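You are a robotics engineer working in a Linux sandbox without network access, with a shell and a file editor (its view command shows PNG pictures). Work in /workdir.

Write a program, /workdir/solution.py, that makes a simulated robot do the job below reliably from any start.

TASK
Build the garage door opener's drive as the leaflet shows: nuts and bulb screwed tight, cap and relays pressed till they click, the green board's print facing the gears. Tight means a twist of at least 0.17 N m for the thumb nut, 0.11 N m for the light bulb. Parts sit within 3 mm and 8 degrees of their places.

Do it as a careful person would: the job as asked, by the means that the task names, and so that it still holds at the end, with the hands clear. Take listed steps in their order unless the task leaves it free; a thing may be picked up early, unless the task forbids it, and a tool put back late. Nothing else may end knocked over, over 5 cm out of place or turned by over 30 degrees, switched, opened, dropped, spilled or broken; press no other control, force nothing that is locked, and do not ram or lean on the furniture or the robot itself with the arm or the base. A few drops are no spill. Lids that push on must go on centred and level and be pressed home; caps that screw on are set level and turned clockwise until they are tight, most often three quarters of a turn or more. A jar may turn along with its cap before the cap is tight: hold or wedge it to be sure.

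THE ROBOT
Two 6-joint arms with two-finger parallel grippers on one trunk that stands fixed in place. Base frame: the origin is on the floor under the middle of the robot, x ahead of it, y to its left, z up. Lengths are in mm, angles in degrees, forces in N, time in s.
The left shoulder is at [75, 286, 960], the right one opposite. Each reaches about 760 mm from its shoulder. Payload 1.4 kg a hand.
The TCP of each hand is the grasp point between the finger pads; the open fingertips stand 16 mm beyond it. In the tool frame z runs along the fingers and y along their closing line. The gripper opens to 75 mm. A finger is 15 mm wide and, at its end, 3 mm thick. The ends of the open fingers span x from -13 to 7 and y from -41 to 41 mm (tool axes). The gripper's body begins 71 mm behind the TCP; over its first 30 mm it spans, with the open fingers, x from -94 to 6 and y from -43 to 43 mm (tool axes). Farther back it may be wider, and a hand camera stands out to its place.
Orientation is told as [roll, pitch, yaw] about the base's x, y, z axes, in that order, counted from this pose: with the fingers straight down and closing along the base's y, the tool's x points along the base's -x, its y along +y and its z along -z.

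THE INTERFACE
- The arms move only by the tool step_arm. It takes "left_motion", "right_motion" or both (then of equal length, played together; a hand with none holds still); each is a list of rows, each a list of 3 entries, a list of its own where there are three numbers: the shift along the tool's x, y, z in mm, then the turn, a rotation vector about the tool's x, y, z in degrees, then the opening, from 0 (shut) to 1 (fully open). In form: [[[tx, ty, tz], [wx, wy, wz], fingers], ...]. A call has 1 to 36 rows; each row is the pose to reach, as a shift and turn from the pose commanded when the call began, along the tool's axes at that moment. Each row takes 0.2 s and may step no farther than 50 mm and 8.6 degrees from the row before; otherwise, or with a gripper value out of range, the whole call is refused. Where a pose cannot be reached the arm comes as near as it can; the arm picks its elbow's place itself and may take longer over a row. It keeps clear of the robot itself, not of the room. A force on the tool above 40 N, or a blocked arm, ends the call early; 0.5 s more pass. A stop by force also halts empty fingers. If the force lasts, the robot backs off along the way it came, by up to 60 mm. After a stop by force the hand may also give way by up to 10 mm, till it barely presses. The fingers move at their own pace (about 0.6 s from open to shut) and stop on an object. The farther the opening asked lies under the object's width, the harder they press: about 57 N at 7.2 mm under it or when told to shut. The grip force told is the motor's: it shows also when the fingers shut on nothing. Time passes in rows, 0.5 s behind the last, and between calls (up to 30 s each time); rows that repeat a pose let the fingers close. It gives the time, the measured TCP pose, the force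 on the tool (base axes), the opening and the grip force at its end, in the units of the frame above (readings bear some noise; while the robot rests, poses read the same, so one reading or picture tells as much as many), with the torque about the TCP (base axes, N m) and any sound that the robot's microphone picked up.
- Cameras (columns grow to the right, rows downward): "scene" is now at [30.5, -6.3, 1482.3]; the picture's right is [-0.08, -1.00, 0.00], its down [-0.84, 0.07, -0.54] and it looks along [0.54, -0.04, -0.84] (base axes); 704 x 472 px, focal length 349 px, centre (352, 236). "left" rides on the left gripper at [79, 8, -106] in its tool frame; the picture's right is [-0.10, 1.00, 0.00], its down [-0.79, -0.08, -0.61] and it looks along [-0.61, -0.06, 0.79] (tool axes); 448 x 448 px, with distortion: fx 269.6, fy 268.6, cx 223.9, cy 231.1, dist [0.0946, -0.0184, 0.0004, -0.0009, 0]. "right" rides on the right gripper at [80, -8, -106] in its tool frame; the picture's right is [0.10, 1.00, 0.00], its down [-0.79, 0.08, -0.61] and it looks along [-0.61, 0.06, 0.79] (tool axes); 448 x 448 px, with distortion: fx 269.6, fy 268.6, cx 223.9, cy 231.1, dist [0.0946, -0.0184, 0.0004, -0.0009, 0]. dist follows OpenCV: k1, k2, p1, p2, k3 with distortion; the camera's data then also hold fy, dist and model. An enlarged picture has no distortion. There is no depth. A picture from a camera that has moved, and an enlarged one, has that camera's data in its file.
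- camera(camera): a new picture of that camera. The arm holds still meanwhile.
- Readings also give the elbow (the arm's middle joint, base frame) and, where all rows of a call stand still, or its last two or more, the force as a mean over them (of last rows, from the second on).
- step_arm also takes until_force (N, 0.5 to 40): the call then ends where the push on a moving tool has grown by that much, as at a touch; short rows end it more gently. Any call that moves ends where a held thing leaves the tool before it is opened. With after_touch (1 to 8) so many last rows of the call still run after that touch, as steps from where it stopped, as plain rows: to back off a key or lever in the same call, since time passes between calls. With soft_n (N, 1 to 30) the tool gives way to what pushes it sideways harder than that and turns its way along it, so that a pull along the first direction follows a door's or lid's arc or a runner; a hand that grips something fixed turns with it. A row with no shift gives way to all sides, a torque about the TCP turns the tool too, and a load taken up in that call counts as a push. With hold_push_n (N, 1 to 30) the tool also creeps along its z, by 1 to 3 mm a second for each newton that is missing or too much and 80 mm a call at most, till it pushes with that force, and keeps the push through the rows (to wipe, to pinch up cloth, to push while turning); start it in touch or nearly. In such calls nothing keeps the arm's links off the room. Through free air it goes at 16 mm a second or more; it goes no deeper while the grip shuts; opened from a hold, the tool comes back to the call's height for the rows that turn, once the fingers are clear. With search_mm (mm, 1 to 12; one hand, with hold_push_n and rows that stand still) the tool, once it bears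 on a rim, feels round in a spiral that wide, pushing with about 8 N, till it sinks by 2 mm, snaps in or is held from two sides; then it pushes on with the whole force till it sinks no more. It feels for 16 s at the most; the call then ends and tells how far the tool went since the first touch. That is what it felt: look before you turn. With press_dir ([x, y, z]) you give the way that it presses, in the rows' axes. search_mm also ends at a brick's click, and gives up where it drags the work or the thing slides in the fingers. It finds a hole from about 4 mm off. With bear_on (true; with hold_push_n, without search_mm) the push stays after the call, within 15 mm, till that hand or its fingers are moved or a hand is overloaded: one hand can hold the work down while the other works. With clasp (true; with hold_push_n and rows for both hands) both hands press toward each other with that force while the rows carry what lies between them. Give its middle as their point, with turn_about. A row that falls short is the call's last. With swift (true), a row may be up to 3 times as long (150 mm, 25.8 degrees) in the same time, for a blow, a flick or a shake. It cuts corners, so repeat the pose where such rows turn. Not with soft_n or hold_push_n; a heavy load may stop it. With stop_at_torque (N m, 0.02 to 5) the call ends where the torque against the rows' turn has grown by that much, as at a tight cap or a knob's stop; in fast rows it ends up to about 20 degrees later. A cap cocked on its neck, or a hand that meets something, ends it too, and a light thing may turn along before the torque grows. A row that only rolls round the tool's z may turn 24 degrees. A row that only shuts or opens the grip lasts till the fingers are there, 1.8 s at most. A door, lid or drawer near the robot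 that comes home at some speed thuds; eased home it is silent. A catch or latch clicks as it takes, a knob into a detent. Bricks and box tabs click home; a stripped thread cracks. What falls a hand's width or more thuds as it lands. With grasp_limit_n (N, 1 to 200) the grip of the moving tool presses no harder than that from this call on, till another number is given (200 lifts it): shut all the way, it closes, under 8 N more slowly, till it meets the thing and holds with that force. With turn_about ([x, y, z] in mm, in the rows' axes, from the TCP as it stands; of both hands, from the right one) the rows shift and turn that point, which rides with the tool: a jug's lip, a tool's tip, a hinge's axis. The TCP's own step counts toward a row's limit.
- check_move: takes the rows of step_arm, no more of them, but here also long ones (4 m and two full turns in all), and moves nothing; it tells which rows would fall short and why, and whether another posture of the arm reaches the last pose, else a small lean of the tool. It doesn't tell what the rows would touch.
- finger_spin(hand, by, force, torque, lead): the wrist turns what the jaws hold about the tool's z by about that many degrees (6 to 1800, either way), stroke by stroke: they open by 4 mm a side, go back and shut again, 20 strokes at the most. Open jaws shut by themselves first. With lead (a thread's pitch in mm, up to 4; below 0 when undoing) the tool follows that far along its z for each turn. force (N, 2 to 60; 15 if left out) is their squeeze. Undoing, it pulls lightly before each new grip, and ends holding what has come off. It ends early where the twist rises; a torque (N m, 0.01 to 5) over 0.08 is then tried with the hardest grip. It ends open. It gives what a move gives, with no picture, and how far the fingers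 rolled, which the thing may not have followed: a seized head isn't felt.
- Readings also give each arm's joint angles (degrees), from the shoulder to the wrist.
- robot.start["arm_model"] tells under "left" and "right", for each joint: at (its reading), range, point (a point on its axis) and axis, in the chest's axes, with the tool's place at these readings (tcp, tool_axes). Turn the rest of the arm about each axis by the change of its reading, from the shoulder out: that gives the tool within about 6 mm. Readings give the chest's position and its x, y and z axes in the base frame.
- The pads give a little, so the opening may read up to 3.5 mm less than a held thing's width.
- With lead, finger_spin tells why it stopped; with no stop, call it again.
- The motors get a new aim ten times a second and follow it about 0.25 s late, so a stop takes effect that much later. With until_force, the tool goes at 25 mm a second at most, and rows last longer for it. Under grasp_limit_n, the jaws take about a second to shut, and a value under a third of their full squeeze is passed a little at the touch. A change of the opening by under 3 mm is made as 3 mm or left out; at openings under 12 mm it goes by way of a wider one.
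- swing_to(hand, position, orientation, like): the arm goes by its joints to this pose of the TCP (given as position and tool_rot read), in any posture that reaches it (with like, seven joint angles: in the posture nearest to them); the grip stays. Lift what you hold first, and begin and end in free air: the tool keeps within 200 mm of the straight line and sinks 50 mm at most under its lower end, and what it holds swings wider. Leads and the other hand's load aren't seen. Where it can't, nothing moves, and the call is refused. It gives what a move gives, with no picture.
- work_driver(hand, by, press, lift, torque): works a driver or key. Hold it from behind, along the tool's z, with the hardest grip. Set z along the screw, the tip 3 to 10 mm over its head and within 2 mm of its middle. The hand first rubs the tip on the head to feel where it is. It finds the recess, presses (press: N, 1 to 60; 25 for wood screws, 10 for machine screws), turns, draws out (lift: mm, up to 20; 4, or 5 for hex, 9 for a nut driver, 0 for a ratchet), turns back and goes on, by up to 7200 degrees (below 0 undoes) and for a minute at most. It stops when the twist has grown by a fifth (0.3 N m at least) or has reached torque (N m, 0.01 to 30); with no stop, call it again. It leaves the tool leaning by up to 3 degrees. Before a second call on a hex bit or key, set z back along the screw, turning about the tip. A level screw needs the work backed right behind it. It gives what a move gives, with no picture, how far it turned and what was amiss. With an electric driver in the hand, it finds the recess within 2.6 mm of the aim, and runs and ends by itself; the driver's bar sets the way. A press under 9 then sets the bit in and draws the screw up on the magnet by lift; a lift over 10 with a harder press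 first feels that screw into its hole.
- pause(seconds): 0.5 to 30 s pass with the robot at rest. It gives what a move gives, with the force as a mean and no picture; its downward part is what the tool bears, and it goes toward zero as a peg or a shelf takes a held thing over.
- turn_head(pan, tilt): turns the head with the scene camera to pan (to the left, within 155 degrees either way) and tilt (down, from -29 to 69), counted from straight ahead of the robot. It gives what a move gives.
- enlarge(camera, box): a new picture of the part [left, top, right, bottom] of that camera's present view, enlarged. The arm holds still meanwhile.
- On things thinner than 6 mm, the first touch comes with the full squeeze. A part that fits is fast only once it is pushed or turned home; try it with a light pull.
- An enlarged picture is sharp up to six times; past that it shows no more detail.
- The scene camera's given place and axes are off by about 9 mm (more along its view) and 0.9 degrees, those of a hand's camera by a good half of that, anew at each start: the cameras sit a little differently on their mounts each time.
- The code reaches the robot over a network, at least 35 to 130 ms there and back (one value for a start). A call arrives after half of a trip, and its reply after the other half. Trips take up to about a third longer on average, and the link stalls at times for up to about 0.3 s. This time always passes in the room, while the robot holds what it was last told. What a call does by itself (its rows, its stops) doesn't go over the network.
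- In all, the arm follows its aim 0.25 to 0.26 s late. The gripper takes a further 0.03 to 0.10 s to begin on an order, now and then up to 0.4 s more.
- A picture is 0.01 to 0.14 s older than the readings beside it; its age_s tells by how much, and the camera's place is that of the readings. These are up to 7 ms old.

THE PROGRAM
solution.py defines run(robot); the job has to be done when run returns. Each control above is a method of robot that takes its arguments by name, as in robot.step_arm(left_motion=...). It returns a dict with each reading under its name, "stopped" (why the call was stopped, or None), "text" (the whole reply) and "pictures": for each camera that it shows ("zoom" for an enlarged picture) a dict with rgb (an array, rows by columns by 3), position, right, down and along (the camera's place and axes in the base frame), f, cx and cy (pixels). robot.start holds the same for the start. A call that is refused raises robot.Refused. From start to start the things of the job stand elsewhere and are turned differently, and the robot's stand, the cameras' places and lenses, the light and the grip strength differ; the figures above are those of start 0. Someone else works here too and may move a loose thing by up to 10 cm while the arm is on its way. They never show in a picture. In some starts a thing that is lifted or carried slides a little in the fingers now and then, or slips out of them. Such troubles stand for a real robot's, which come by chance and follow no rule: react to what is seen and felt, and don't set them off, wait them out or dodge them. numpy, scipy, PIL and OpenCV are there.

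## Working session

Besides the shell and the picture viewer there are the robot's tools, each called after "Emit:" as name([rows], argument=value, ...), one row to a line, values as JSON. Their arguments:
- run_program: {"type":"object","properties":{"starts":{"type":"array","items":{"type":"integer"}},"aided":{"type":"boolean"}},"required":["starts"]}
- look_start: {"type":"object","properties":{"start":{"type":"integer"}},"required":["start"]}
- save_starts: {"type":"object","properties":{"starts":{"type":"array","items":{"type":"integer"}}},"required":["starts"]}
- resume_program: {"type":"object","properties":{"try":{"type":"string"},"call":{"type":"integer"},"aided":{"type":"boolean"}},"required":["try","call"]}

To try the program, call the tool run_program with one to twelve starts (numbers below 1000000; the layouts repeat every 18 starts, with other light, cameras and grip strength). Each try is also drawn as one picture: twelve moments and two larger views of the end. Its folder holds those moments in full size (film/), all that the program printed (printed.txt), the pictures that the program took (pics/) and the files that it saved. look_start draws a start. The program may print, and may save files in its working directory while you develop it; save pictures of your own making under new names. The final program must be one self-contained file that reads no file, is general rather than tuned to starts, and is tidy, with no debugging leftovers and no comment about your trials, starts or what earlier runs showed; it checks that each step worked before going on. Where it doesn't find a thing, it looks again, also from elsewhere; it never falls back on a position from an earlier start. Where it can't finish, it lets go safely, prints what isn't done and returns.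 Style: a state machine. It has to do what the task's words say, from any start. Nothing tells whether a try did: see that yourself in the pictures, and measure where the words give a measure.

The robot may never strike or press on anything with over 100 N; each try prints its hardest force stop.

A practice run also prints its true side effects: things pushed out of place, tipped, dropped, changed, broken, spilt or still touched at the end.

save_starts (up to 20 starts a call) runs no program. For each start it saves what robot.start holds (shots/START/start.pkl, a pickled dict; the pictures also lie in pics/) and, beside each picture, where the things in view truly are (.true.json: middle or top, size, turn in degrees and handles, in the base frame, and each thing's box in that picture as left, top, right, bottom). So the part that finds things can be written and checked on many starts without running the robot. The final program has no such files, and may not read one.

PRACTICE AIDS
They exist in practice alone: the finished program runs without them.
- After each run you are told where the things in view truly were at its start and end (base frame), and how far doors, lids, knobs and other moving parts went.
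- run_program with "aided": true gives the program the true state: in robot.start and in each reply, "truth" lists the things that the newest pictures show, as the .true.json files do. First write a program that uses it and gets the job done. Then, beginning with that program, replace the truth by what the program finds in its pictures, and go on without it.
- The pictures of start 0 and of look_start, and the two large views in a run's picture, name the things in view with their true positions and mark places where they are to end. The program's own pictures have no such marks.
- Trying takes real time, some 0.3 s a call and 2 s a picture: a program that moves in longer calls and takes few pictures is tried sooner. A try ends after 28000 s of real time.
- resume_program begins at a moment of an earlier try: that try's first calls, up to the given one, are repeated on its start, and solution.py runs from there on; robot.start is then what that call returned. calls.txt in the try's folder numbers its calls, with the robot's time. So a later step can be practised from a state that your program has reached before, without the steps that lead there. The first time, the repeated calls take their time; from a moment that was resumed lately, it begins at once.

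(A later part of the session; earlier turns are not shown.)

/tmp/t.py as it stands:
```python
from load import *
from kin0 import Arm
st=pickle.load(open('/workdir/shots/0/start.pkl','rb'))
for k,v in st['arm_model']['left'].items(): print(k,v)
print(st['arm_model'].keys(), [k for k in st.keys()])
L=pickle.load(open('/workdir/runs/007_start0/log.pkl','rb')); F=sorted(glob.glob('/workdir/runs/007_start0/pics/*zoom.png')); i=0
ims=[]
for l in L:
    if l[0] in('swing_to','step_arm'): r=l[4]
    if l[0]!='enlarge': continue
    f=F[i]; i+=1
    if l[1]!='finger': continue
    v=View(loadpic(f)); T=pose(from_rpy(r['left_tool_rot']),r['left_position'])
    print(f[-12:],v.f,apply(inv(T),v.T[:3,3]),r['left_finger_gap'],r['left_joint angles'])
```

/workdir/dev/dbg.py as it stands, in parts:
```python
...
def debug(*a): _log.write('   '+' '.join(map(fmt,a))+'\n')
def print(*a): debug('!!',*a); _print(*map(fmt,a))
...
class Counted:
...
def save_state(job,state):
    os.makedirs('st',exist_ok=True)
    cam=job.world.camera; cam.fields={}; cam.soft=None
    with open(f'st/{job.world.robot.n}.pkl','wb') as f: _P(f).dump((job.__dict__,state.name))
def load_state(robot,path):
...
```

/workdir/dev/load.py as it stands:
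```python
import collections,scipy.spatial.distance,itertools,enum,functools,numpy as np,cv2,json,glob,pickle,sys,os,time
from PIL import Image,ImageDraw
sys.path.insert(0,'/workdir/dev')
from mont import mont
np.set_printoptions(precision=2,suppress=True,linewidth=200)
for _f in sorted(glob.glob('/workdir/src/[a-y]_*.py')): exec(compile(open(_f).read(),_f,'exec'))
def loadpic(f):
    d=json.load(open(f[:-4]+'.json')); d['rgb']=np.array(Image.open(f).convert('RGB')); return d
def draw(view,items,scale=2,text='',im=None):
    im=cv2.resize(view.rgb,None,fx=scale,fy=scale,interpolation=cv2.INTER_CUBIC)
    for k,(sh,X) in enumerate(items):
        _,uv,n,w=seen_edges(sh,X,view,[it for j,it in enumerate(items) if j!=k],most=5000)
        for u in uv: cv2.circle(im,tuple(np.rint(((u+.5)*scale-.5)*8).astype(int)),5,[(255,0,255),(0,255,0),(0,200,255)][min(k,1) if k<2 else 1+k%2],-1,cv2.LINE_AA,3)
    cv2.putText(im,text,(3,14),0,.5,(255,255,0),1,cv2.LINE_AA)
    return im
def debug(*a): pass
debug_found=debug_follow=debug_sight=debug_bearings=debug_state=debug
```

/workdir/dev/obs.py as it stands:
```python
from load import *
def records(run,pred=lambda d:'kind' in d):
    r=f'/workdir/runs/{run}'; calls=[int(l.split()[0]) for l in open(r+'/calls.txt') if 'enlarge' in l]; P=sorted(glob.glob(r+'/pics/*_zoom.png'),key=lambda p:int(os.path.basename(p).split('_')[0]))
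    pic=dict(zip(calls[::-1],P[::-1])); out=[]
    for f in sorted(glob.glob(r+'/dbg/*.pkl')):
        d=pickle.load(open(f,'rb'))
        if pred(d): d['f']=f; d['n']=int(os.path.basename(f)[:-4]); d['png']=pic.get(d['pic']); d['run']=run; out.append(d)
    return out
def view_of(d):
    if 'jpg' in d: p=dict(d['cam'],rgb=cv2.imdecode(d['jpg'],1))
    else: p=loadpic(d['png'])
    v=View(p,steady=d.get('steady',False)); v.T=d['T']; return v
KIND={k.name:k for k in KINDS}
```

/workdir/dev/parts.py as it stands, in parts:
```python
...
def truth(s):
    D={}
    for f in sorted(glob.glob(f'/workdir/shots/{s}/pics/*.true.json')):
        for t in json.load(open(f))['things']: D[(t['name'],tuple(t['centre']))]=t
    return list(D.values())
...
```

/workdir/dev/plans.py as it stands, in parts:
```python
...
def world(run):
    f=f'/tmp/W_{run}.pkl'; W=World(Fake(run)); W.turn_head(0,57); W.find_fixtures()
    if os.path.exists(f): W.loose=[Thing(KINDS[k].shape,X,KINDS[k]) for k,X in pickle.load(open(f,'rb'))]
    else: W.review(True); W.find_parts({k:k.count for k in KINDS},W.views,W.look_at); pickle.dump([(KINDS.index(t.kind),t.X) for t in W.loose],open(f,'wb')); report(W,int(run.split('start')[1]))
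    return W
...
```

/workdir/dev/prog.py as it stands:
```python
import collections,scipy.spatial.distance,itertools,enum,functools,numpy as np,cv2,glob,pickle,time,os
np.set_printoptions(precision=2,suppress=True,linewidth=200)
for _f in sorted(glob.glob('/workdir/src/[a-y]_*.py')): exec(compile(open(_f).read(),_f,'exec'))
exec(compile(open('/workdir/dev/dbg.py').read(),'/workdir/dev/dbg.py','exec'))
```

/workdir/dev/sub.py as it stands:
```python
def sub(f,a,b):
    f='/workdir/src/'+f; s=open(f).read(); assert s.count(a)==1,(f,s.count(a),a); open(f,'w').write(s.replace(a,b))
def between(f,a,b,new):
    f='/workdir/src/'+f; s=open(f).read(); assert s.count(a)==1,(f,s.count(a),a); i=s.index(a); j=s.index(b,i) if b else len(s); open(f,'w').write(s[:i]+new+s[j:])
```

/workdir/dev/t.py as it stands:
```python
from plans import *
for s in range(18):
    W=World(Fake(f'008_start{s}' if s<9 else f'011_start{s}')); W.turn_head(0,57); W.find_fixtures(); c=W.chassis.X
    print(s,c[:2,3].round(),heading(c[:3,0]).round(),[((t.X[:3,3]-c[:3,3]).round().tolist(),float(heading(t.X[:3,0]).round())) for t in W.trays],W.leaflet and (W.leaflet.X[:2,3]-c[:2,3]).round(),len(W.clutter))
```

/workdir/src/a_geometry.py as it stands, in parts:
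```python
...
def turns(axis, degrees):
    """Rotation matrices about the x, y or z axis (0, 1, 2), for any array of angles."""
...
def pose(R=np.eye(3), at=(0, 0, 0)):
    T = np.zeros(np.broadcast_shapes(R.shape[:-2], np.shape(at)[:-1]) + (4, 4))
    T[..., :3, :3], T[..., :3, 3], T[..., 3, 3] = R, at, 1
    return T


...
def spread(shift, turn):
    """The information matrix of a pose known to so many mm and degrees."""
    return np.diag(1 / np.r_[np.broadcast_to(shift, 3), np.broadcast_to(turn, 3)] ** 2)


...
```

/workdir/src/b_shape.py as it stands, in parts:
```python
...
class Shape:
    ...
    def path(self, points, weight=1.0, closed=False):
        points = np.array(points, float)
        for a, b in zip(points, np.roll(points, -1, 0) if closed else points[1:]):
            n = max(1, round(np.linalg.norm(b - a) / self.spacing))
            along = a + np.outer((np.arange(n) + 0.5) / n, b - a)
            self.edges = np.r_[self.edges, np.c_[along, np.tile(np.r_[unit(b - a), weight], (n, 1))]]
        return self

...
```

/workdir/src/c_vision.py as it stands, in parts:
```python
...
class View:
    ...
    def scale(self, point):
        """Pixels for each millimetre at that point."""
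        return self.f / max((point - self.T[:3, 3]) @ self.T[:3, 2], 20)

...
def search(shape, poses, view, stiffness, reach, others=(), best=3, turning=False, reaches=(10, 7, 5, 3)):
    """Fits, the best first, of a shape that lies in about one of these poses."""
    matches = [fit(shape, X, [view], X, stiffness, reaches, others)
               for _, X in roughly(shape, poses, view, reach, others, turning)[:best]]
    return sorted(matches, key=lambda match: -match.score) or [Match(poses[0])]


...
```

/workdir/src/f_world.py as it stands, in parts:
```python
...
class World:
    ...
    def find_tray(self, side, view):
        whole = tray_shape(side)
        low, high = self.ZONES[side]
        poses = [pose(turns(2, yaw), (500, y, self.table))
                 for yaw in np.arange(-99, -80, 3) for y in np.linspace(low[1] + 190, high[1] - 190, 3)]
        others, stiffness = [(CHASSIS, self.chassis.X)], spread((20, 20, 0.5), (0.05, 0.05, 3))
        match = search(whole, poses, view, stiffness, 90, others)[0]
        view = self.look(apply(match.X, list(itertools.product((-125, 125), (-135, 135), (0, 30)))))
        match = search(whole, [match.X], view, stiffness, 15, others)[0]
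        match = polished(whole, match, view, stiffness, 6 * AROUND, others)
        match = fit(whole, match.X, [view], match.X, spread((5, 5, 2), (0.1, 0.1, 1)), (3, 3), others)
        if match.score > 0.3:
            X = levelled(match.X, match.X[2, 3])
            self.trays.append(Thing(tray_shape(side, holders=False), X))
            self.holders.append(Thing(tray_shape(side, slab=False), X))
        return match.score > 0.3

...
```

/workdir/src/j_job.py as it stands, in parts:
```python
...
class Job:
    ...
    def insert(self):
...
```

```bash
cd /workdir/dev; export OMP_NUM_THREADS=1; python - <<'EOF'
from sub import *
sub('f_world.py','''        low, high = self.ZONES[side]
        poses = [pose(turns(2, yaw), (500, y, self.table))
                 for yaw in np.arange(-99, -80, 3) for y in np.linspace(low[1] + 190, high[1] - 190, 3)]
        others, stiffness = [(CHASSIS, self.chassis.X)], spread((20, 20, 0.5), (0.05, 0.05, 3))
        match = search(whole, poses, view, stiffness, 90, others)[0]
''','''        outward = EY if side == 'left' else -EY
        poses = [pose(turns(2, yaw), self.chassis.X[:3, 3] + ahead * EX + aside * outward)
                 for yaw in np.arange(-99, -80, 3) for ahead in (-45, 45) for aside in (260, 350)]
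        others, stiffness = [(CHASSIS, self.chassis.X)], spread((20, 20, 0.5), (0.05, 0.05, 3))
        match = search(whole, poses, view, stiffness, 55 * view.scale(poses[0][:3, 3]), others)[0]
''')
EOF
rm /tmp/W_011_start9.pkl; python t.py | awk '{print $1,$5,$6,$7,$8,$9,$10,$11,$12,$13,$14}' | tr -d '([]),' | paste - - - ; (python plans.py 008_start{0,1,2,3,4,5,6,7,8} > /tmp/p0.txt 2>&1 &  python plans.py 011_start{9,10,11,12,13,14,15,16,17} > /tmp/p1.txt 2>&1; wait); cat /tmp/p0.txt /tmp/p1.txt | sed 's/<[lr]1[0-9][0-9]@[0-9]*>//g'
```

```text
0 -37.0 277.0 -1.0 -90.0 -38.0 -301.0 -2.0 -94.0 174. -17.	1 22.0 262.0 -1.0 -88.0 -3.0 -298.0 -4.0 -90.0 183. -60.	2 13.0 281.0 -1.0 -92.0 -6.0 -291.0 -2.0 -90.0  223.
3 -4.0 271.0 -1.0 -87.0 -14.0 -286.0 -1.0 -91.0 192. 67.	4 6.0 270.0 -1.0 -93.0 -14.0 -298.0 -2.0 -90.0 223. -50.	5 -97.0 17.0 287.0 -1.0 -92.0 16.0 -284.0 -2.0 -89.0 231.
6 -10.0 285.0 -1.0 -90.0 -6.0 -285.0 -1.0 -86.0 240. -56.	7 -120.0 42.0 284.0 -1.0 -90.0 40.0 -288.0 -3.0 -90.0 249.	8 36.0 291.0 -2.0 -91.0 29.0 -281.0 -1.0 -91.0 249. -19.
9 20.0 246.0 -1.0 -88.0 30.0 -341.0 -2.0 -86.0 250. -35.	10 28.0 300.0 -1.0 -90.0 26.0 -272.0 -2.0 -90.0 196. 81.	11 -12.0 287.0 -0.0 -89.0 2.0 -278.0 -2.0 -88.0  239.
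12 25.0 306.0 0.0 -91.0 20.0 -266.0 -2.0 -91.0 201. 79.	13 17.0 294.0 -1.0 -90.0 16.0 -278.0 -2.0 -90.0 248. -41.	14 6.0 308.0 -1.0 -92.0 4.0 -266.0 -2.0 -91.0 198. 109.
15 -4.0 311.0 -0.0 -90.0 -0.0 -261.0 -2.0 -90.0 197. -62.	16 -24.0 288.0 -2.0 -90.0 -19.0 -284.0 -3.0 -90.0 199. 49.	17 -16.0 270.0 -1.0 -87.0 -4.0 -308.0 -2.0 -89.0 201. 24.
008_start0 39 plate:l-40H=23 bushing:l30=13   board:r40=16 t relay:r50=12 d relay:r-90H=19 bulb:r130H=15 <l60@40>
008_start1 51 bushing:l170H=27  umb nut:r40=10  board:r-50H=22 pacitor:r-80H=13 t relay:r-90H=17 d relay:r90H=19 bulb:r120H=13 
008_start2 44 bushing:l160H=27   cap:r150H=16 t relay:r50=12 d relay:r-50=14 <l45@40>
008_start3 27 bushing:l20=12   t relay:r-80H=18 d relay:r50=23 bulb:r-80H=22 <l90@30>
008_start4 26 bushing:l60=15   board:r50=10 t relay:r-90H=18 d relay:r130H=18 bulb:r-80H=18 
008_start5 23 plate:l-40=14 bushing:l40=14   t relay:r-50=14 d relay:r-80H=27 <r30@40>
008_start6 24 bushing:l30=13   board:r50=22 pacitor:r130H=16 t relay:r50=14 d relay:r110H=24 bulb:r-70H=39 <l75@30>
008_start7 32 ve gear:l150H=17 plate:l50H=23 bushing:r30=13   t relay:r-80H=18 d relay:r-80H=20 <r75@30>
008_start8 25 bushing:r30=18   pacitor:r130H=17 t relay:r50=10 d relay:r110H=25 <l45@30>
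9 17 chassis [ -3.4  13.9 -10.8   0.3] board d[ 8. -1. -2.] t0/1; relay? [ 530. -228.  760.] t88; bulb? [ 681. -226.  758.] t79; capacitor d[ 6. -1. -2.] t0/0
011_start9 41   board:r-10H=28 t relay:r-90H=17 d relay:r-80H=20 
011_start10 45 ve gear:l170H=18 bushing:l170H=27   board:r50=18 t relay:r90H=18 d relay:r-80H=19 bulb:r130H=23 
011_start11 41 bushing:l30=13   cap:r170H=17 board:r40=15 t relay:r50=14 d relay:r100H=19 bulb:r50=10 <l75@30>
011_start12 25 bushing:l30=13   t relay:r-50=18 d relay:r90H=28 <l75@30>
011_start13 37 bushing:l170H=27  umb nut:r50=9  board:r40H=34 pacitor:r130H=19 t relay:r-50=16 d relay:r50=13 bulb:r30H=20 
011_start14 29 bushing:l0=11   board:r50=22 t relay:r90H=19 d relay:r100H=19 bulb:r50=14 
011_start15 25 bushing:l160H=27  umb nut:r-50=16  t relay:r-40=13 d relay:r100H=23 bulb:r50=10 <l45@40>
011_start16 30 plate:l40H=23 bushing:l20=13   board:r30=14 t relay:r-90H=18 d relay:r-80H=18 <l60@40>
011_start17 31 bushing:l-10=11   cap:r150H=16 board:r50=18 pacitor:r130H=15 t relay:r110H=16 d relay:r-80H=19 bulb:r120H=14 
```

```bash
cd /workdir; cat >> dev/dbg.py <<'EOF'
def dev_run(robot,only=None,resume=None,skip=True):
    "runs the job; a failed step is skipped so that later ones get tried"
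    global print
    R=Counted(robot); out=[]; print=lambda *a:(debug('!!',*a),out.append(' '.join(map(fmt,a))))
    if resume: job,state=load_state(R,resume)
    else: job,state=Job(R),State.SURVEY
    _job[0]=job; nxt=job.next; failed=[]
    def next_():
        while only and job.todo and not only(job.todo[0]):
            st=job.todo.pop(0); job.skipped=getattr(job,'skipped',[])+[st]
        return nxt()
    job.next=next_; job.missing=lambda:collections.Counter(s.kind for s in job.todo+getattr(job,'skipped',[]))-collections.Counter(t.kind for t in job.world.loose)
    try:
        while True:
            job.run(state)
            if not(skip and job.todo and job.step): break
            failed.append(job.todo.pop(0).name); state=State.NEXT
            if STEPS.index(job.step)<8: job.todo=[s for s in job.todo if STEPS.index(s)>11]
    except Exception:
        import traceback; debug(traceback.format_exc()); _print(traceback.format_exc()[-500:])
    _print('failed:',failed,'troubles:',len([o for o in out if ': ' in o and 'not done' not in o]))
EOF
sed -i "s/_P(f).dump((job.__dict__,state.name))/_P(f).dump(({k:v for k,v in job.__dict__.items() if not callable(v)},state.name))/" dev/dbg.py
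cat > solution.py <<'EOF'
import sys,os
sys.path.insert(0,'/workdir/dev')
from prog import *
def run(robot):
    s=int(os.getcwd().split('start')[-1])
    dev_run(robot,only=(lambda st:STEPS.index(st)>11) if s>=100 else (lambda st:STEPS.index(st)<12))
EOF
```

```text
(no output)
```

Emit:
run_program(starts=[3,13,109,116])

```text
start 3: the program ran to its end; ended at 1221 s after 789 calls; force stops 0; side effects: none; picture: runs/012_start3/film.png
truly, at the start (base frame, mm): opener chassis middle [540.0, -20.0, 788.0], turned -90.0 degrees; flanged bushing middle [434.0, 173.0, 760.0], turned 24.0 degrees; flanged bushing middle [522.0, 401.0, 748.0], turned 74.0 degrees; drive shaft middle [610.0, 328.0, 804.0], turned -86.0 degrees; drive gear middle [536.0, 184.0, 766.0], turned -86.0 degrees; limit gear middle [427.0, 234.0, 763.0], turned -132.0 degrees; long spacer middle [615.0, 256.0, 787.0], turned -86.0 degrees; long spacer middle [620.0, 184.0, 787.0], turned -86.0 degrees; bearing plate middle [528.0, 290.0, 763.0], turned -86.0 degrees; chain sprocket middle [398.0, -407.0, 755.0], turned -135.0 degrees; start capacitor middle [589.0, -212.0, 786.0], turned 153.0 degrees; logic board middle [610.0, -305.0, 780.0], turned -90.0 degrees; thumb nut middle [446.0, -233.0, 759.0], turned -90.0 degrees; thumb nut middle [475.0, -311.0, 759.0], turned 146.0 degrees; shaft cap middle [491.0, -358.0, 759.0], turned -170.0 degrees; motor relay middle [395.0, -275.0, 756.0], turned 165.0 degrees
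truly, at the end (base frame, mm): opener chassis middle [541.0, 12.0, 788.0], turned -94.0 degrees; flanged bushing middle [538.0, 57.0, 761.0], turned 57.0 degrees; flanged bushing middle [522.0, 401.0, 748.0], turned 74.0 degrees; drive shaft middle [538.0, 57.0, 801.0], turned -137.0 degrees; drive gear middle [538.0, 56.0, 794.0], turned -94.0 degrees; limit gear middle [492.0, 60.0, 791.0], turned -96.0 degrees; long spacer middle [452.0, 321.0, 760.0], turned -149.0 degrees; long spacer middle [541.0, 101.0, 782.0], turned -81.0 degrees; bearing plate middle [529.0, 295.0, 763.0], turned -87.0 degrees; chain sprocket middle [398.0, -407.0, 755.0], turned -135.0 degrees; start capacitor middle [589.0, -212.0, 786.0], turned 153.0 degrees; logic board middle [610.0, -305.0, 780.0], turned -90.0 degrees; thumb nut middle [446.0, -233.0, 759.0], turned -90.0 degrees; thumb nut middle [475.0, -311.0, 759.0], turned 146.0 degrees; shaft cap middle [491.0, -358.0, 759.0], turned -170.0 degrees; motor relay middle [395.0, -275.0, 756.0], turned 165.0 degrees
failed: ['first spacer'] troubles: 11

start 13: the program ran to its end; ended at 1439 s after 919 calls; force stops 0; side effects: none; picture: runs/012_start13/film.png
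truly, at the start (base frame, mm): opener chassis middle [514.0, 71.0, 788.0], turned -86.0 degrees; flanged bushing middle [367.0, 268.0, 748.0], turned -167.0 degrees; flanged bushing middle [438.0, 466.0, 760.0], turned 124.0 degrees; drive shaft middle [614.0, 437.0, 804.0], turned -90.0 degrees; drive gear middle [397.0, 389.0, 762.0], turned 17.0 degrees; limit gear middle [577.0, 503.0, 751.0], turned 9.0 degrees; long spacer middle [614.0, 293.0, 787.0], turned -90.0 degrees; bearing plate middle [530.0, 405.0, 763.0], turned -90.0 degrees; chain sprocket middle [441.0, -219.0, 760.0], turned 0.0 degrees; start capacitor middle [705.0, -171.0, 757.0], turned -90.0 degrees; logic board middle [610.0, -205.0, 780.0], turned -90.0 degrees; thumb nut middle [461.0, -327.0, 752.0], turned 0.0 degrees; thumb nut middle [401.0, -90.0, 750.0], turned 170.0 degrees; shaft cap middle [520.0, -161.0, 759.0], turned 112.0 degrees; motor relay middle [439.0, -176.0, 762.0], turned -118.0 degrees; motor relay middle [489.0, -247.0, 762.0], turned -118.0 degrees
truly, at the end (base frame, mm): opener chassis middle [514.0, 71.0, 788.0], turned -86.0 degrees; flanged bushing middle [367.0, 268.0, 748.0], turned -167.0 degrees; flanged bushing middle [506.0, 116.0, 761.0], turned 39.0 degrees; drive shaft middle [505.0, 116.0, 801.0], turned -176.0 degrees; drive gear middle [505.0, 116.0, 794.0], turned -132.0 degrees; limit gear middle [459.0, 112.0, 791.0], turned -118.0 degrees; long spacer middle [455.0, 441.0, 760.0], turned -150.0 degrees; long spacer middle [503.0, 160.0, 782.0], turned -62.0 degrees; bearing plate middle [530.0, 405.0, 763.0], turned -90.0 degrees; chain sprocket middle [441.0, -219.0, 760.0], turned 0.0 degrees; start capacitor middle [705.0, -171.0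, 757.0], turned -90.0 degrees; logic board middle [610.0, -205.0, 780.0], turned -90.0 degrees; thumb nut middle [461.0, -327.0, 752.0], turned 0.0 degrees; thumb nut middle [401.0, -90.0, 750.0], turned 170.0 degrees; shaft cap middle [520.0, -161.0, 759.0], turned 112.0 degrees; motor relay middle [439.0, -176.0, 762.0], turned -118.0 degrees
failed: ['first spacer'] troubles: 12

start 109: the program ran to its end; ended at 2016 s after 1327 calls; force stops 0; side effects: none; picture: runs/012_start109/film.png
truly, at the start (base frame, mm): opener chassis middle [485.0, 142.0, 788.0], turned -86.0 degrees; flanged bushing middle [424.0, 328.0, 760.0], turned -88.0 degrees; flanged bushing middle [349.0, 367.0, 748.0], turned -70.0 degrees; drive shaft middle [587.0, 478.0, 804.0], turned -88.0 degrees; drive gear middle [508.0, 337.0, 766.0], turned -88.0 degrees; limit gear middle [398.0, 518.0, 759.0], turned 0.0 degrees; long spacer middle [589.0, 406.0, 787.0], turned -88.0 degrees; long spacer middle [592.0, 334.0, 787.0], turned -88.0 degrees; bearing plate middle [504.0, 443.0, 763.0], turned -88.0 degrees; chain sprocket middle [376.0, -199.0, 760.0], turned -67.0 degrees; start capacitor middle [543.0, -3.0, 765.0], turned -32.0 degrees; logic board middle [560.0, -155.0, 780.0], turned -90.0 degrees; thumb nut middle [607.0, -273.0, 750.0], turned -169.0 degrees; thumb nut middle [389.0, -122.0, 759.0], turned 94.0 degrees; shaft cap middle [488.0, -196.0, 759.0], turned 71.0 degrees; motor relay middle [441.0, -141.0, 762.0], turned -146.0 degrees
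truly, at the end (base frame, mm): opener chassis middle [455.0, 150.0, 792.0], turned -72.0 degrees; flanged bushing middle [424.0, 328.0, 760.0], turned -88.0 degrees; flanged bushing middle [349.0, 367.0, 748.0], turned -70.0 degrees; drive shaft middle [587.0, 478.0, 804.0], turned -88.0 degrees; drive gear middle [508.0, 337.0, 766.0], turned -88.0 degrees; limit gear middle [398.0, 518.0, 759.0], turned 0.0 degrees; long spacer middle [589.0, 406.0, 787.0], turned -88.0 degrees; long spacer middle [592.0, 334.0, 787.0], turned -88.0 degrees; bearing plate middle [504.0, 443.0, 763.0], turned -88.0 degrees; chain sprocket middle [376.0, -199.0, 760.0], turned -67.0 degrees; start capacitor middle [462.0, 374.0, 786.0], turned -118.0 degrees; logic board middle [512.0, 195.0, 780.0], turned -72.0 degrees; thumb nut middle [606.0, -274.0, 750.0], turned -168.0 degrees; thumb nut middle [389.0, -122.0, 759.0], turned 94.0 degrees; shaft cap middle [488.0, -196.0, 759.0], turned 71.0 degrees; motor relay middle [439.0, 34.0, 771.0], turned -71.0 degrees
failed: ['capacitor', 'bulb'] troubles: 22

start 116: the program ran to its end; ended at 2223 s after 1489 calls; force stops 0; side effects: drive bulb is still touched; picture: runs/012_start116/film.png
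truly, at the start (base frame, mm): opener chassis middle [499.0, -76.0, 788.0], turned -94.0 degrees; flanged bushing middle [392.0, 211.0, 751.0], turned -137.0 degrees; flanged bushing middle [464.0, 175.0, 760.0], turned 137.0 degrees; drive shaft middle [614.0, 287.0, 804.0], turned -90.0 degrees; drive gear middle [530.0, 149.0, 766.0], turned -90.0 degrees; limit gear middle [468.0, 344.0, 756.0], turned -30.0 degrees; long spacer middle [614.0, 215.0, 787.0], turned -90.0 degrees; long spacer middle [614.0, 143.0, 787.0], turned -90.0 degrees; bearing plate middle [530.0, 255.0, 763.0], turned -90.0 degrees; chain sprocket middle [450.0, -464.0, 760.0], turned -11.0 degrees; start capacitor middle [712.0, -278.0, 757.0], turned -87.0 degrees; logic board middle [610.0, -355.0, 780.0], turned -90.0 degrees; thumb nut middle [490.0, -290.0, 759.0], turned -97.0 degrees; thumb nut middle [573.0, -303.0, 759.0], turned -19.0 degrees; shaft cap middle [440.0, -400.0, 759.0], turned -95.0 degrees; motor relay middle [578.0, -247.0, 762.0], turned 103.0 degrees
truly, at the end (base frame, mm): opener chassis middle [499.0, -76.0, 788.0], turned -94.0 degrees; flanged bushing middle [392.0, 211.0, 751.0], turned -137.0 degrees; flanged bushing middle [464.0, 175.0, 760.0], turned 137.0 degrees; drive shaft middle [614.0, 287.0, 804.0], turned -90.0 degrees; drive gear middle [530.0, 149.0, 766.0], turned -90.0 degrees; limit gear middle [468.0, 344.0, 756.0], turned -30.0 degrees; long spacer middle [614.0, 215.0, 787.0], turned -90.0 degrees; long spacer middle [614.0, 143.0, 787.0], turned -90.0 degrees; bearing plate middle [530.0, 255.0, 763.0], turned -90.0 degrees; chain sprocket middle [450.0, -464.0, 760.0], turned -11.0 degrees; start capacitor middle [529.0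, -377.0, 786.0], turned 61.0 degrees; logic board middle [568.0, -56.0, 775.0], turned -94.0 degrees; shaft cap middle [440.0, -400.0, 759.0], turned -95.0 degrees; motor relay middle [441.0, -144.0, 771.0], turned -94.0 degrees; light bulb middle [566.0, 19.0, 803.0], turned -67.0 degrees; parts board middle [530.0, 215.0, 755.0], turned -90.0 degrees
failed: ['capacitor', 'bulb'] troubles: 33
```

```bash
cd /workdir; grep -n -A400 'LOCATE first spacer' runs/012_start13/log.txt | cut -c1-130 | head -105; grep -h '!!' runs/012_start3/log.txt | cut -c1-120 | uniq -c; grep -h 'chassis' runs/012_start3/log.txt | head -8
```

```text
197:LOCATE first spacer t=388 call=268 cpu=58
198-   chassis 0.78 [-0.03 -0.02 -0.00 0.00 -0.00 0.03]
199-STUDY first spacer t=394 call=272 cpu=59
200-   #62 sight l 0.88 164 [2.3 -2.7 -2.7] turn 0.30
201-APPROACH first spacer t=401 call=275 cpu=60
202-   #63 sight l 0.85 164 [0.6 0.8 -1.7] turn 1.20
203-   pick left 1.25 lean 30 width 16.20 30.20 seat 0.76 tilt 1.67 [629.2 289.2 789.2]
204-   #64 sight l 0.83 164 [-0.2 -2.9 1.5] turn 0.10
205-GRASP first spacer t=409 call=281 cpu=61
206-   reached [2.4 0.1 1.0]
207-   closed 14.80 16.20 [2.4 0.2 1.3]
208-INSPECT first spacer t=416 call=286 cpu=61
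209-   #65 sight l 0.81 118 [-0.4 0.1 1.4] turn 0.30
210-   seat cost 0.86 0.00 held [26.5 0.1 58.3] [-0.50 -0.01 -0.87]
211-CARRY first spacer t=416 call=287 cpu=61
212-   #66 bearings l 0.76 768 [1.1 0.9 0.5 0.1 0.1 0.2]
213-   #67 sight l 0.72 119 [0.06 -0.35 -0.21] turn 0.20
214-INSERT first spacer t=419 call=290 cpu=61
215-   #68 bearings l 0.76 776 [0.08 0.16 -0.16 0.06 0.01 -0.07]
216-   aligned 0 [-0.7 -0.1 93.5] [0.00 0.00 0.00]
217-   lowered 0 [0.8 -0.8 81.6] entry 90.20
218-   lowered 0 [0.9 -2.1 58.7] entry 90.20
219-   lag l [-0.0 -1.5 -1.4 2.2 -0.3 0.5]
220-   lowered 0 [1.7 -1.6 50.9] entry 90.20
221-   lag l [-0.0 -2.2 -1.4 2.5 -0.4 0.5]
222-   lowered 0 [1.8 -2.0 47.7] entry 90.20
223-   lowered 1 [1.2 -1.8 40.1] entry 90.20
224-   lag l [0.0 -1.5 -1.4 2.3 -0.0 0.4]
225-   lowered 0 [2.3 -0.8 31.6] entry 90.20
226-   lowered 0 [2.5 -1.3 14.1] entry 90.20
227-   lowered 0 [2.7 -1.5 2.9] entry 90.20
228-   lowered 0 [2.7 -1.7 2.1] entry 90.20
229-   lowered 1 [2.3 -2.6 -1.5] entry 90.20
230-RELEASE first spacer t=442 call=303 cpu=61
231-VERIFY first spacer t=446 call=306 cpu=61
232-   #69 bearings l 0.72 578 [-0.6 -1.5 -0.3 0.2 0.1 -0.2]
233-   #70 sight l 0.88 120 [0.9 -3.8 -2.4] turn 0.40
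234-   verify 0.88 [4.1 0.6 -2.4] [3.9 -2.4 0.4]
235-   #71 bearings l 0.77 689 [-0.63 0.56 0.25 0.05 0.08 0.06]
236-   #72 sight l 0.89 121 [3.6 -2.0 -1.7] turn 0.20
237-   verify 0.89 [2.3 3.6 -1.7] [4.1 -1.7 0.2]
238-   #73 bearings l 0.84 413 [0.15 0.08 0.62 0.05 -0.05 0.15]
239-   #74 sight l 0.91 121 [2.7 1.5 -3.1] turn 0.30
240-   verify 0.91 [-1.4 3.0 -3.1] [3.1 -3.1 0.3]
241-   !! first spacer: the part does not sit in its place
242-RECOVER first spacer t=457 call=317 cpu=62
243:LOCATE first spacer t=457 call=317 cpu=62
244-   chassis 0.73 [-0.14 -0.02 -0.00 0.00 -0.00 0.03]
245-   found spacer [1.1 0.0] [504.0 152.2 772.0]
246-STUDY first spacer t=462 call=322 cpu=67
247-   #75 sight l 0.91 116 [15.0 1.9 -23.5] turn 0.00
248-APPROACH first spacer t=472 call=325 cpu=67
249-   #76 sight l 0.77 112 [-5.0 -2.9 -1.8] turn 1.60
250-   pick left 0.65 lean 10 width 16.20 30.20 seat 0.19 tilt 1.56 [514.0 151.2 781.7]
251-   #77 sight l 0.77 121 [1.4 1.4 2.0] turn 0.30
252-GRASP first spacer t=482 call=331 cpu=70
253-   reached [0.03 0.08 -0.20]
254-   closed 14.40 16.20 [0.23 0.08 0.27]
255-   lag l [0.2 0.1 0.9 -1.2 0.3 0.1]
256-INSPECT first spacer t=489 call=335 cpu=70
257-   #78 sight l 0.78 121 [-0.4 2.8 0.2] turn 1.80
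258-   seat cost 0.37 0.00 held [13.5 -0.5 66.8] [-0.21 0.00 -0.98]
259-CARRY first spacer t=489 call=336 cpu=70
260-   #79 bearings l 0.77 892 [-1.1 -2.4 -0.3 -0.1 -0.1 -0.2]
261-   #80 sight l 0.76 121 [1.0 -0.7 -1.1] turn 1.30
262-INSERT first spacer t=492 call=339 cpu=70
263-   #81 bearings l 0.76 834 [0.02 -0.02 0.05 0.18 -0.10 0.18]
264-   aligned 0 [-0.4 -0.5 93.5] [0.00 0.00 0.00]
265-   lowered 0 [1.5 -0.4 84.3] entry 90.20
266-   lowered 0 [2.2 -1.4 59.6] entry 90.20
267-   lag l [-0.1 -0.7 -1.4 1.5 -0.2 0.1]
268-   lowered 0 [2.4 -1.4 46.0] entry 90.20
269-   lag l [0.2 -1.4 -1.2 1.5 -0.0 0.1]
270-   lowered 0 [3.2 -3.2 36.9] entry 90.20
271-   lowered 0 [3.7 -1.8 16.5] entry 90.20
272-   lowered 0 [3.8 -1.8 6.6] entry 90.20
273-   lowered 0 [3.9 -1.9 4.2] entry 90.20
274-   lowered 1 [3.6 -2.0 0.3] entry 90.20
275-RELEASE first spacer t=510 call=349 cpu=70
276-VERIFY first spacer t=514 call=352 cpu=70
277-   #82 bearings l 0.78 671 [-0.10 -0.28 0.30 -0.01 0.02 -0.01]
278-   #83 sight l 0.77 127 [2.3 -1.7 0.5] turn 0.50
279-   verify 0.77 [1.6 1.9 0.5] [2.9 0.5 0.5]
280-   #84 bearings l 0.84 409 [0.00 0.47 -0.11 0.10 0.00 0.24]
281-   #85 sight l 0.90 120 [3.0 1.7 -3.0] turn 0.40
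282-   verify 0.90 [-1.6 3.3 -3.0] [3.4 -3.0 0.4]
283-   #86 bearings l 0.71 591 [0.5 -1.6 0.6 -0.1 0.1 -0.3]
284-   #87 sight l 0.87 121 [-0.0 -4.7 -2.6] turn 0.90
285-   verify 0.87 [5.2 -0.5 -2.6] [4.7 -2.6 0.9]
286-   !! first spacer: the part does not sit in its place
287-RECOVER first spacer t=528 call=363 cpu=71
288:LOCATE first spacer t=528 call=363 cpu=71
289-   chassis 0.73 [-0.04 -0.01 -0.00 0.00 -0.00 0.03]
290-   found spacer [1.1 0.0] [504.1 152.4 772.3]
291-STUDY first spacer t=533 call=368 cpu=76
292-   #88 sight l 0.93 115 [15.2 1.5 -24.5] turn 0.50
293-APPROACH first spacer t=544 call=371 cpu=77
294-   #89 sight l 0.89 113 [-3.9 5.0 -1.0] turn 0.60
295-   pick left 1.32 lean -10 width 16.20 30.20 seat 1.24 tilt 0.02 [515.4 158.9 781.9]
296-   #90 sight l 0.88 114 [0.44 0.15 0.77] turn 0.20
297-GRASP first spacer t=556 call=377 cpu=79
298-   reached [-0.01 0.17 0.56]
299-   closed 14.40 16.20 [-0.4 0.9 1.9]
300-INSPECT first spacer t=562 call=381 cpu=79
301-   #91 sight l 0.86 111 [0.27 -0.99 0.71] turn 0.10
      1    !! first spacer: the part does not go in
      1    !! first spacer: the part does not sit in its place
      1    !! first spacer: the part has been put down to be taken anew
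      1    !! first spacer: the other hand does not see the part
      1    !! first spacer: the part has been put down to be taken anew
      1    !! first spacer: the part does not sit in its place
      1    !! first spacer: the part is no longer where it was
      2    !! first spacer: the chassis is not to be seen
      1    !! first spacer: the part has been put down to be taken anew
      1    !! first spacer: the part does not go in
      1    !! not done: first spacer, second spacer, plate, upper bushing, first thumb nut, second thumb nut, sprocket, cap, boa
      1    !! the drive is built
   chassis 0.77 [0.24 -0.01 -0.23 -0.10 0.09 0.06]
   chassis 0.77 [0.01 0.01 -0.00 0.00 0.00 0.01]
   chassis 0.21 [-6.2 -1.9 -0.0 0.0 0.0 -0.3]
   chassis 0.76 [0.01 -0.06 -0.00 -0.03 0.02 0.02]
   chassis 0.76 [0.02 0.00 -0.00 -0.00 0.00 0.00]
   chassis 0.78 [-0.00 -0.01 -0.00 -0.00 0.00 0.01]
   chassis 0.78 [-0.02 -0.01 -0.00 -0.00 0.00 0.01]
   chassis 0.79 [-0.02 -0.03 -0.00 -0.00 0.00 0.02]
```

```bash
cd /workdir; for s in 109 116; do grep -h '!!' runs/012_start$s/log.txt | cut -c1-120 | uniq -c; grep -h 'TEXT' runs/012_start$s/log.txt | cut -c1-200 | sed 's/[0-9.]\+/N/g' | sort | uniq -c | sort -rn | head -8; done
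```

```text
      3    !! capacitor: the part does not go in
      1    !! capacitor: the part has been put down to be taken anew
      2    !! capacitor: the part does not go in
      1    !! capacitor: the part has been put down to be taken anew
      2    !! capacitor: the part does not go in
      1    !! capacitor: the part has been put down to be taken anew
      1    !! capacitor: the part does not go in
      1    !! not done: capacitor, first relay, second relay, bulb
      1    !! bulb: the part does not sit in its place
      1    !! bulb: the part is no longer where it was
      1    !! bulb: the left arm has fallen short
      1    !! bulb: the part is no longer where it was
      1    !! bulb: the part does not sit in its place
      3    !! bulb: the part is no longer where it was
      1    !! bulb: the left arm was stopped: stopped in row 4 (left hand): the held thing left the tool; the commanded pose is 
      2    !! bulb: the part is no longer where it was
      1    !! not done: bulb
      1    !! the drive is built
      2    TEXT heard: snap
      1    TEXT stopped in row N (left hand): the held thing left the tool; the commanded pose is now the measured one
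      3    !! capacitor: the part does not sit in its place
      3    !! capacitor: the part does not go in
      1    !! capacitor: the part has been put down to be taken anew
      1    !! capacitor: the part does not go in
      1    !! capacitor: the part does not sit in its place
      2    !! capacitor: the part does not go in
      1    !! not done: capacitor, first relay, second relay, bulb
      3    !! first relay: the left arm was stopped: stopped in row 5 (left hand): the arm was blocked; the commanded pose is no
      1    !! first relay: the part has been put down to be taken anew
      1    !! first relay: the left arm was stopped: stopped in row 17 (left hand): the held thing left the tool; the commanded 
      1    !! first relay: the part does not sit in its place
      1    !! second relay: the part does not sit in its place
     14    !! bulb: the right arm cannot reach that far
      1    !! not done: bulb
      1    !! bulb: the right arm cannot reach that far
      1    !! the drive is built
    323    TEXT stops so far: N
      3    TEXT stops so far: N / stopped in row N (left hand): the arm was blocked; the commanded pose is now the measured one
      1    TEXT heard: thud, thud / stops so far: N / stopped in row N (left hand): the held thing left the tool; the commanded pose is now the measured one
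      1    TEXT heard: snap / stops so far: N
      1    TEXT heard: snap
      1    TEXT heard: pop / stops so far: N
```

```bash
cd /workdir; cat > dev/lg.sh <<'EOF'
#!/bin/bash
# lg.sh run 'from pattern' lines : compact log excerpt
grep -v 'TEXT stops so far: [0-9]*$' /workdir/runs/$1/log.txt | grep -m1 -A${3:-60} "$2" | sed -E 's/ cpu=.*//; s/^([A-Z_]+) .* t=[0-9]+ call=/\1@/; s/ entry [0-9.]+//; s/(bearings . [0-9.]+) [0-9]+ \[([^ ]+ [^ ]+ [^ ]+).*/\1 [\2]/; s/ \[0.00 0.00 0.00\]//; s/^ +//' | cut -c1-130 | awk '/^[A-Z_]+@/{printf "\n%s ",$0;next}{printf "| %s ",$0}'; echo
EOF
chmod +x dev/lg.sh; dev/lg.sh 012_start116 'LOCATE board' 112
```

```text
LOCATE@48 | chassis 0.78 [0.00 -0.00 -0.00 -0.00 -0.00 0.01] 
STUDY@51 | #9 sight r 0.63 313 [-0.1 5.8 2.9] turn 1.40 
APPROACH@54 | #10 sight r 0.67 257 [1.6 -2.3 -0.9] turn 0.70 | pick right 1.25 lean 30 width 60.00 74.00 seat 0.73 tilt 1.03 [570.1 -354.7 798.1] | #11 sight r 0.63 268 [0.5 2.0 -0.3] turn 0.40 
GRASP@60 | reached [0.88 0.33 0.10] | closed 59.00 60.00 [1.8 0.3 0.8] | lag r [0.2 -0.2 1.3 -0.6 -0.0 0.2] 
INSPECT@64 | #12 sight r 0.71 288 [0.47 0.07 0.15] turn 0.50 | seat cost 0.75 0.00 held [20.9 -0.1 48.9] [-0.51 0.00 -0.86] 
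CARRY@65 | lag r [-0.2 -0.8 1.3 -0.8 0.4 0.1] | #13 bearings r 0.74 [0.71 0.44 -0.26] | #14 sight r 0.72 285 [-0.09 -0.02 0.05] turn 0.10 
INSERT@68 | #15 bearings r 0.74 [-0.83 0.91 0.06] | aligned 0 [0.0 -2.2 29.9] | lag r [-0.3 -0.4 -0.8 1.3 -0.4 0.1] | lowered 0 [-0.8 0.5 25.3] | lowered 1 [-0.7 -1.7 25.1] | lowered 2 [-0.9 -1.4 24.7] | lowered 3 [-0.9 -1.2 24.3] | #16 bearings r 0.73 [-0.4 -0.3 -1.3] | #17 sight r 0.70 288 [0.13 0.06 -0.07] turn 0.20 | aligned 1 [-0.9 -1.0 27.1] [-1.4 -0.4 0.0] | lag r [0.1 -0.2 -1.6 1.9 -0.2 0.0] | lowered 0 [0.0 -1.6 24.7] | lowered 1 [-1.0 -2.4 24.4] | lowered 2 [-1.6 -1.8 23.5] | lowered 3 [-1.6 -1.8 23.1] | lag r [0.1 -0.3 1.1 -0.3 -0.3 -0.1] | #18 bearings r 0.74 [0.31 -0.00 0.94] | #19 sight r 0.68 288 [-0.14 -0.03 0.10] turn 0.10 | aligned 2 [0.5 -2.5 25.9] [1.3 -0.7 0.0] | lag r [-0.1 -0.3 -1.9 2.8 -0.2 0.1] | lowered 0 [-0.3 -0.9 24.8] | lowered 1 [-0.4 -2.4 25.3] | lowered 2 [-0.5 -2.0 25.1] | lowered 3 [-0.6 -2.1 23.9] | lag r [0.0 0.9 -1.7 1.3 -0.1 0.1] | #20 bearings r 0.73 [0.32 -0.43 -0.16] | #21 sight r 0.71 288 [0.02 0.04 -0.03] turn 0.10 | aligned 3 [-1.2 1.2 29.1] [-0.5 1.4 0.0] | lowered 0 [-0.0 0.7 23.1] | lowered 1 [-0.9 0.7 12.1] | lowered 0 [-1.3 2.4 0.5] 
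RELEASE@108 
VERIFY@110 | #22 bearings r 0.73 [-0.17 -0.13 -0.49] | #23 sight r 0.66 194 [-0.55 -0.39 0.30] turn 1.80 | verify 0.66 [0.67 0.33 0.31] [0.7 0.3 1.8] 
NEXT@113 
LOCATE@113 | chassis 0.76 [-0.00 -0.09 0.00 -0.00 -0.00 -0.00] 
STUDY@117 | #24 sight r 0.76 172 [-4.8 -3.1 0.7] turn 0.70 
APPROACH@120 | #25 sight r 0.69 171 [-1.6 2.3 1.3] turn 0.60 | pick right 14.89 lean 130 width 34 48 seat 1001.00 tilt 90.04 [674.8 -277.4 777.6] | #26 sight r 0.64 170 [-0.3 0.9 -1.4] turn 0.20 
GRASP@126 | reached [6.1 -0.1 3.4] | closed 34.00 34 [6.1 -0.4 3.3] 
INSPECT@131 | #27 sight r 0.80 159 [-0.29 -0.91 -0.29] turn 1.10 | seat cost 1013.59 0.00 held [6.3 -0.2 -4.3] [-0.78 -0.02 0.63] 
HANDOVER@132 | lag r [0.1 -0.2 0.1 1.4 0.3 -0.0] | #28 sight r 0.83 164 [-0.04 -0.02 -0.08] turn 0.20 | #29 sight l 0.71 181 [-1.7 2.9 -6.6] turn 1.70 | #30 sight l 0.68 175 [0.89 -0.33 -0.44] turn 0.60 | reached [-1.1 2.9 1.6] | closed 33.50 34 [-1.6 0.8 1.4] 
INSPECT@147 | #31 sight l 0.74 196 [0.5 0.1 -1.7] turn 3.20 | seat cost 0.91 0.00 held [25.5 -0.1 49.1] [-0.55 0.01 -0.83] 
CARRY@148 | #32 bearings l 0.66 [-1.5 3.0 -0.7] | #33 sight l 0.69 194 [-0.00 0.00 0.17] turn 0.50 
INSERT@151 | #34 bearings l 0.68 [-0.85 -0.44 -0.20] | aligned 0 [-0.4 1.7 22.5] | lag l [0.0 -1.0 -0.6 2.0 -0.0 -0.1] | lowered 0 [-2.0 1.3 20.9] | lowered 1 [-2.7 2.9 5.6] | lag l [0.1 -0.6 -0.4 1.6 0.2 -0.1] | lowered 0 [-2.1 1.6 3.6] | lowered 1 [-1.9 1.8 4.1] | lowered 2 [-1.8 1.7 4.0] | lowered 3 [-2.5 1.8 3.8] 
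RELEASE@162 
VERIFY@165 | #35 bearings l 0.67 [0.63 0.99 -0.77] | #36 sight l 0.65 171 [-1.6 3.3 4.9] turn 1.50 | verify 0.65 [-4.0 -2.2 4.9] [3.7 4.9 1.5] | #37 bearings r 0.77 [0.6 -2.2 0.7] | #38 sight r 0.71 175 [-2.2 -2.6 4.9] turn 1.90 | verify 0.71 [3.7 -2.6 4.9] [3.4 4.9 1.9] | #39 bearings r 0.79 [0.84 -0.39 -0.20] | #40 sight r 0.68 182 [-4.9 0.6 5.4] turn 1.50 | verify 0.68 [-0.4 -5.8 5.4] [4.9 5.4 1.5] | !! capacitor: the part does not sit in its place 
RECOVER@177 
LOCATE@177 | chassis 0.74 [-0.01 -0.09 0.00 -0.00 -0.00 0.00] | found capacitor [0.59 0.60 0.22 0.31 0.85 0.85 0.80 0.55 0.85 0.80 0.35 0.00] [399.8 -91.6 785.0] 
STUDY@186 | #41 sight r 0.54 203 [3.2 -6.6 -9.6] turn 1.30 
```

```bash
cd /workdir/dev; export OMP_NUM_THREADS=1; cat > t.py <<'EOF'
from parts import *
D=collections.defaultdict(list)
for s in range(18):
    for t in truth(s):
        if t.get('tilt',0) in(0,180): D[t['name']].append(t['size'])
for n,v in D.items(): print(n,len(v),np.min(v,0),np.median(v,0))
print([(k.name,round(k.width,1),round(k.height,1)) for k in KINDS])
EOF
python t.py; cat dims.py; cat bundle.py
```

```text
opener chassis 18 [250. 170.  97.] [250. 170.  97.]
flanged bushing 34 [26. 26. 17.] [26. 26. 17.]
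drive shaft 18 [ 18.  18. 104.] [ 18.  18. 104.]
drive gear 16 [58. 58. 28.] [58. 58. 28.]
limit gear 15 [34. 34. 22.] [34. 34. 22.]
long spacer 29 [16. 16. 70.] [16. 16. 70.]
bearing plate 18 [118.  32.   5.] [118.  32.   5.]
start capacitor 11 [34. 34. 69.] [34. 34. 69.]
thumb nut 26 [25. 25. 14.] [25. 25. 14.]
shaft cap 17 [20. 20. 14.] [20. 20. 14.]
chain sprocket 12 [40. 40. 16.] [40. 40. 16.]
[('plate', np.float64(122.3), np.float64(5.0)), ('board', np.float64(60.0), np.float64(56.0)), ('relay', np.float64(32.2), np.float64(29.6)), ('cap', np.float64(20.0), np.float64(13.6)), ('limit gear', np.float64(31.1), np.float64(21.8)), ('bushing', np.float64(26.0), np.float64(17.1)), ('drive gear', np.float64(55.1), np.float64(28.1)), ('bulb', np.float64(43.3), np.float64(74.0)), ('capacitor', np.float64(34.0), np.float64(69.0)), ('spacer', np.float64(16.3), np.float64(70.0)), ('sprocket', np.float64(34.1), np.float64(16.0)), ('shaft', np.float64(18.0), np.float64(104.0)), ('thumb nut', np.float64(24.0), np.float64(14.0))]
from obs import *
from bundle import bundle
R=pickle.load(open('/tmp/R011.pkl','rb'))+records('010_start3')+records('010_start8')
def P(**k): return k
def tp(profile,bore=0.,mouths=(),sp=1.0): return turned_part(profile,bore,mouths,sp)
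M={
'shaft':(P(c0=1.4,r=5.75,z0=20.1,z1=31.1,R=9,c=1.43,ch=.5),lambda p:tp([(p['r']-p['c0'],0,1),(p['r'],p['c0'],.3),(p['r'],p['z0'],.5),(p['R'],p['z0'],1),(p['R'],p['z1'],1),(p['r'],p['z1'],1),(p['r'],104-p['c'],1),(p['r']-p['c'],104,1)]),'r z0 z1 R c'),
'cap':(P(h0=11.8,H=14,rt=8,g=9.5,b=6.6),lambda p:tp([(10,0,1),(10,p['g'],.5),(10,p['h0'],1),(p['rt'],p['H'],1)],mouths=[(p['b'],0)]),'h0 H rt g b'),
'bushing':(P(r=9.4,z=12.2,H=17,m=7.4,m0=7.4,c=.4),lambda p:tp([(p['r']-p['c'],0,1),(p['r'],p['c'],.5),(p['r'],p['z'],.6),(13,p['z'],1),(13,p['H']-p['c'],.5),(13-p['c'],p['H'],1)],6.5,[(p['m0'],0),(p['m'],p['H'])]),'r z H m m0 c'),
'thumb nut':(P(r=7.9,z=3.9,R=12.2,b=4.45,b0=5),lambda p:tp([(p['r'],0,1),(p['r'],p['z'],.6),(p['R'],p['z'],.7),(p['R'],14,1)],4.3,[(p['b0'],0),(p['b'],14)]),'r z R b b0'),
'spacer':(P(r=8.1,b=4.6),lambda p:tp([(p['r'],0,1),(p['r'],70,1)],4.4,[(p['b'],0),(p['b'],70)]),'r b'),
'capacitor':(P(h=58.3,r=16,H=59.6),lambda p:tp([(17,0,1),(17,p['h'],.7),(p['r'],p['h']+.01,0),(p['r'],p['H'],1)]),'h r H'),
'relay':(P(a=9.9,b=12.7,H=29.6,u=6.5,v=9.5),lambda p:Shape().box((-p['a'],-p['b'],0),(p['a'],p['b'],p['H'])),'a b'),
'drive gear':(P(root=26.1,rim=14,hub=12.5,H=28,b=6.35),lambda p:gear_shape(32,p['root'],29,p['rim'],p['hub'],p['H'],p['b']),'rim hub H b'),
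'limit gear':(P(root=14.1,rim=10,hub=8.3,H=22,b=4.35),lambda p:gear_shape(18,p['root'],17,p['rim'],p['hub'],p['H'],p['b']),'rim hub H b'),
'sprocket':(P(root=14.1,rim=4.5,hub=10.8,H=16,b=6.4),lambda p:gear_shape(8,p['root'],20,p['rim'],p['hub'],p['H'],p['b']),'root rim hub H b'),
}
if __name__=='__main__':
  ims=[]
  for k in sys.argv[1:]:
    par,make,free=M[k]; L=[d for d in R if d['kind']==k and d['score']>.45]
    if k=='shaft': L=[d for d in L if not d['run'].endswith('t3') or d['n'] in(17,18,20)]
    L=L[::max(1,len(L)//14)]
    obs=[[view_of(d),d['X'],[(finger_solids(d['gap']),d['tool'])]] for d in L]; print(k,len(obs),end=': ')
    sc=bundle(make,par,obs,free.split(),(14,10,7,5,4,3),verbose=False); print('   ',np.array(sc))
    if k in('shaft','cap'): ims+=[draw(o[0],[(make(par),o[1])],1) for o in obs[-5:]]
  mont(ims,'/tmp/m.png',5,.8)
from load import *
def bundle(make,par,obs,free,rounds,prior_sd=3.,stiff=None,verbose=True):
    """obs: list of [view,X]; make(par)->Shape with (nearly) fixed topology"""
    par0=dict(par); stiff=spread(30,10) if stiff is None else stiff
    for reach in rounds:
        sh=make(par); shs=[]
        for k in free:
            for e in (.01,-.01,.001,-.001,1e-4,-1e-4):
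                s2=make({**par,k:par[k]+e})
                if s2.edges.shape==sh.edges.shape and s2.flanks.shape==sh.flanks.shape: break
            else: raise Exception(k,par)
            shs.append((s2,e))
        n=len(free); H=np.eye(n)/prior_sd**2; g=np.array([par0[k]-par[k] for k in free])/prior_sd**2; sc=[]
        for o in obs:
            view,X=o[:2]; others=o[2] if len(o)>2 else ()
            m=fit(sh,X,[view],X,stiff,(reach,reach),others); X=o[1]=m.X; sc.append(m.score)
            keep,uv,nr,w=seen_edges(sh,X,view,others,most=2500); eye=apply(inv(X),view.T[:3,3])
            if len(keep)<20: continue
            P=sh.outline(eye)[keep,:3]
            Jx=np.stack([np.sum((view.project(apply(nudged(X,np.eye(6)[i]*.01),P))-uv)*nr,1)/.01 for i in range(6)],1)
            Jp=np.stack([np.sum((view.project(apply(X,s2.outline(eye)[keep,:3]))-uv)*nr,1)/e for s2,e in shs],1)
            off,st=view.edges_across(uv,nr,reach); miss,tr=pick_edges(off,st,np.zeros(len(uv)),reach*.35); w=w*tr*.3
            A=Jx.T@(Jx*w[:,None])+stiff; B=Jx.T@(Jp*w[:,None]); Ai=np.linalg.inv(A)
            H+=Jp.T@(Jp*w[:,None])-B.T@Ai@B; g+=Jp.T@(w*miss)-B.T@Ai@(Jx.T@(w*miss))
        d=np.linalg.solve(H,g); sd=np.sqrt(np.diag(np.linalg.inv(H)))
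        for k,x in zip(free,d): par[k]+=x
        if verbose: print('reach',reach,'score',np.mean(sc).round(3),'min',np.min(sc).round(2),'step',np.abs(d).max().round(2),flush=True)
    print(', '.join(f'{k}={par[k]:.2f}'+(f'(?{s:.1f})' if s>.15 else '') for k,s in zip(free,sd)))
    return sc
```

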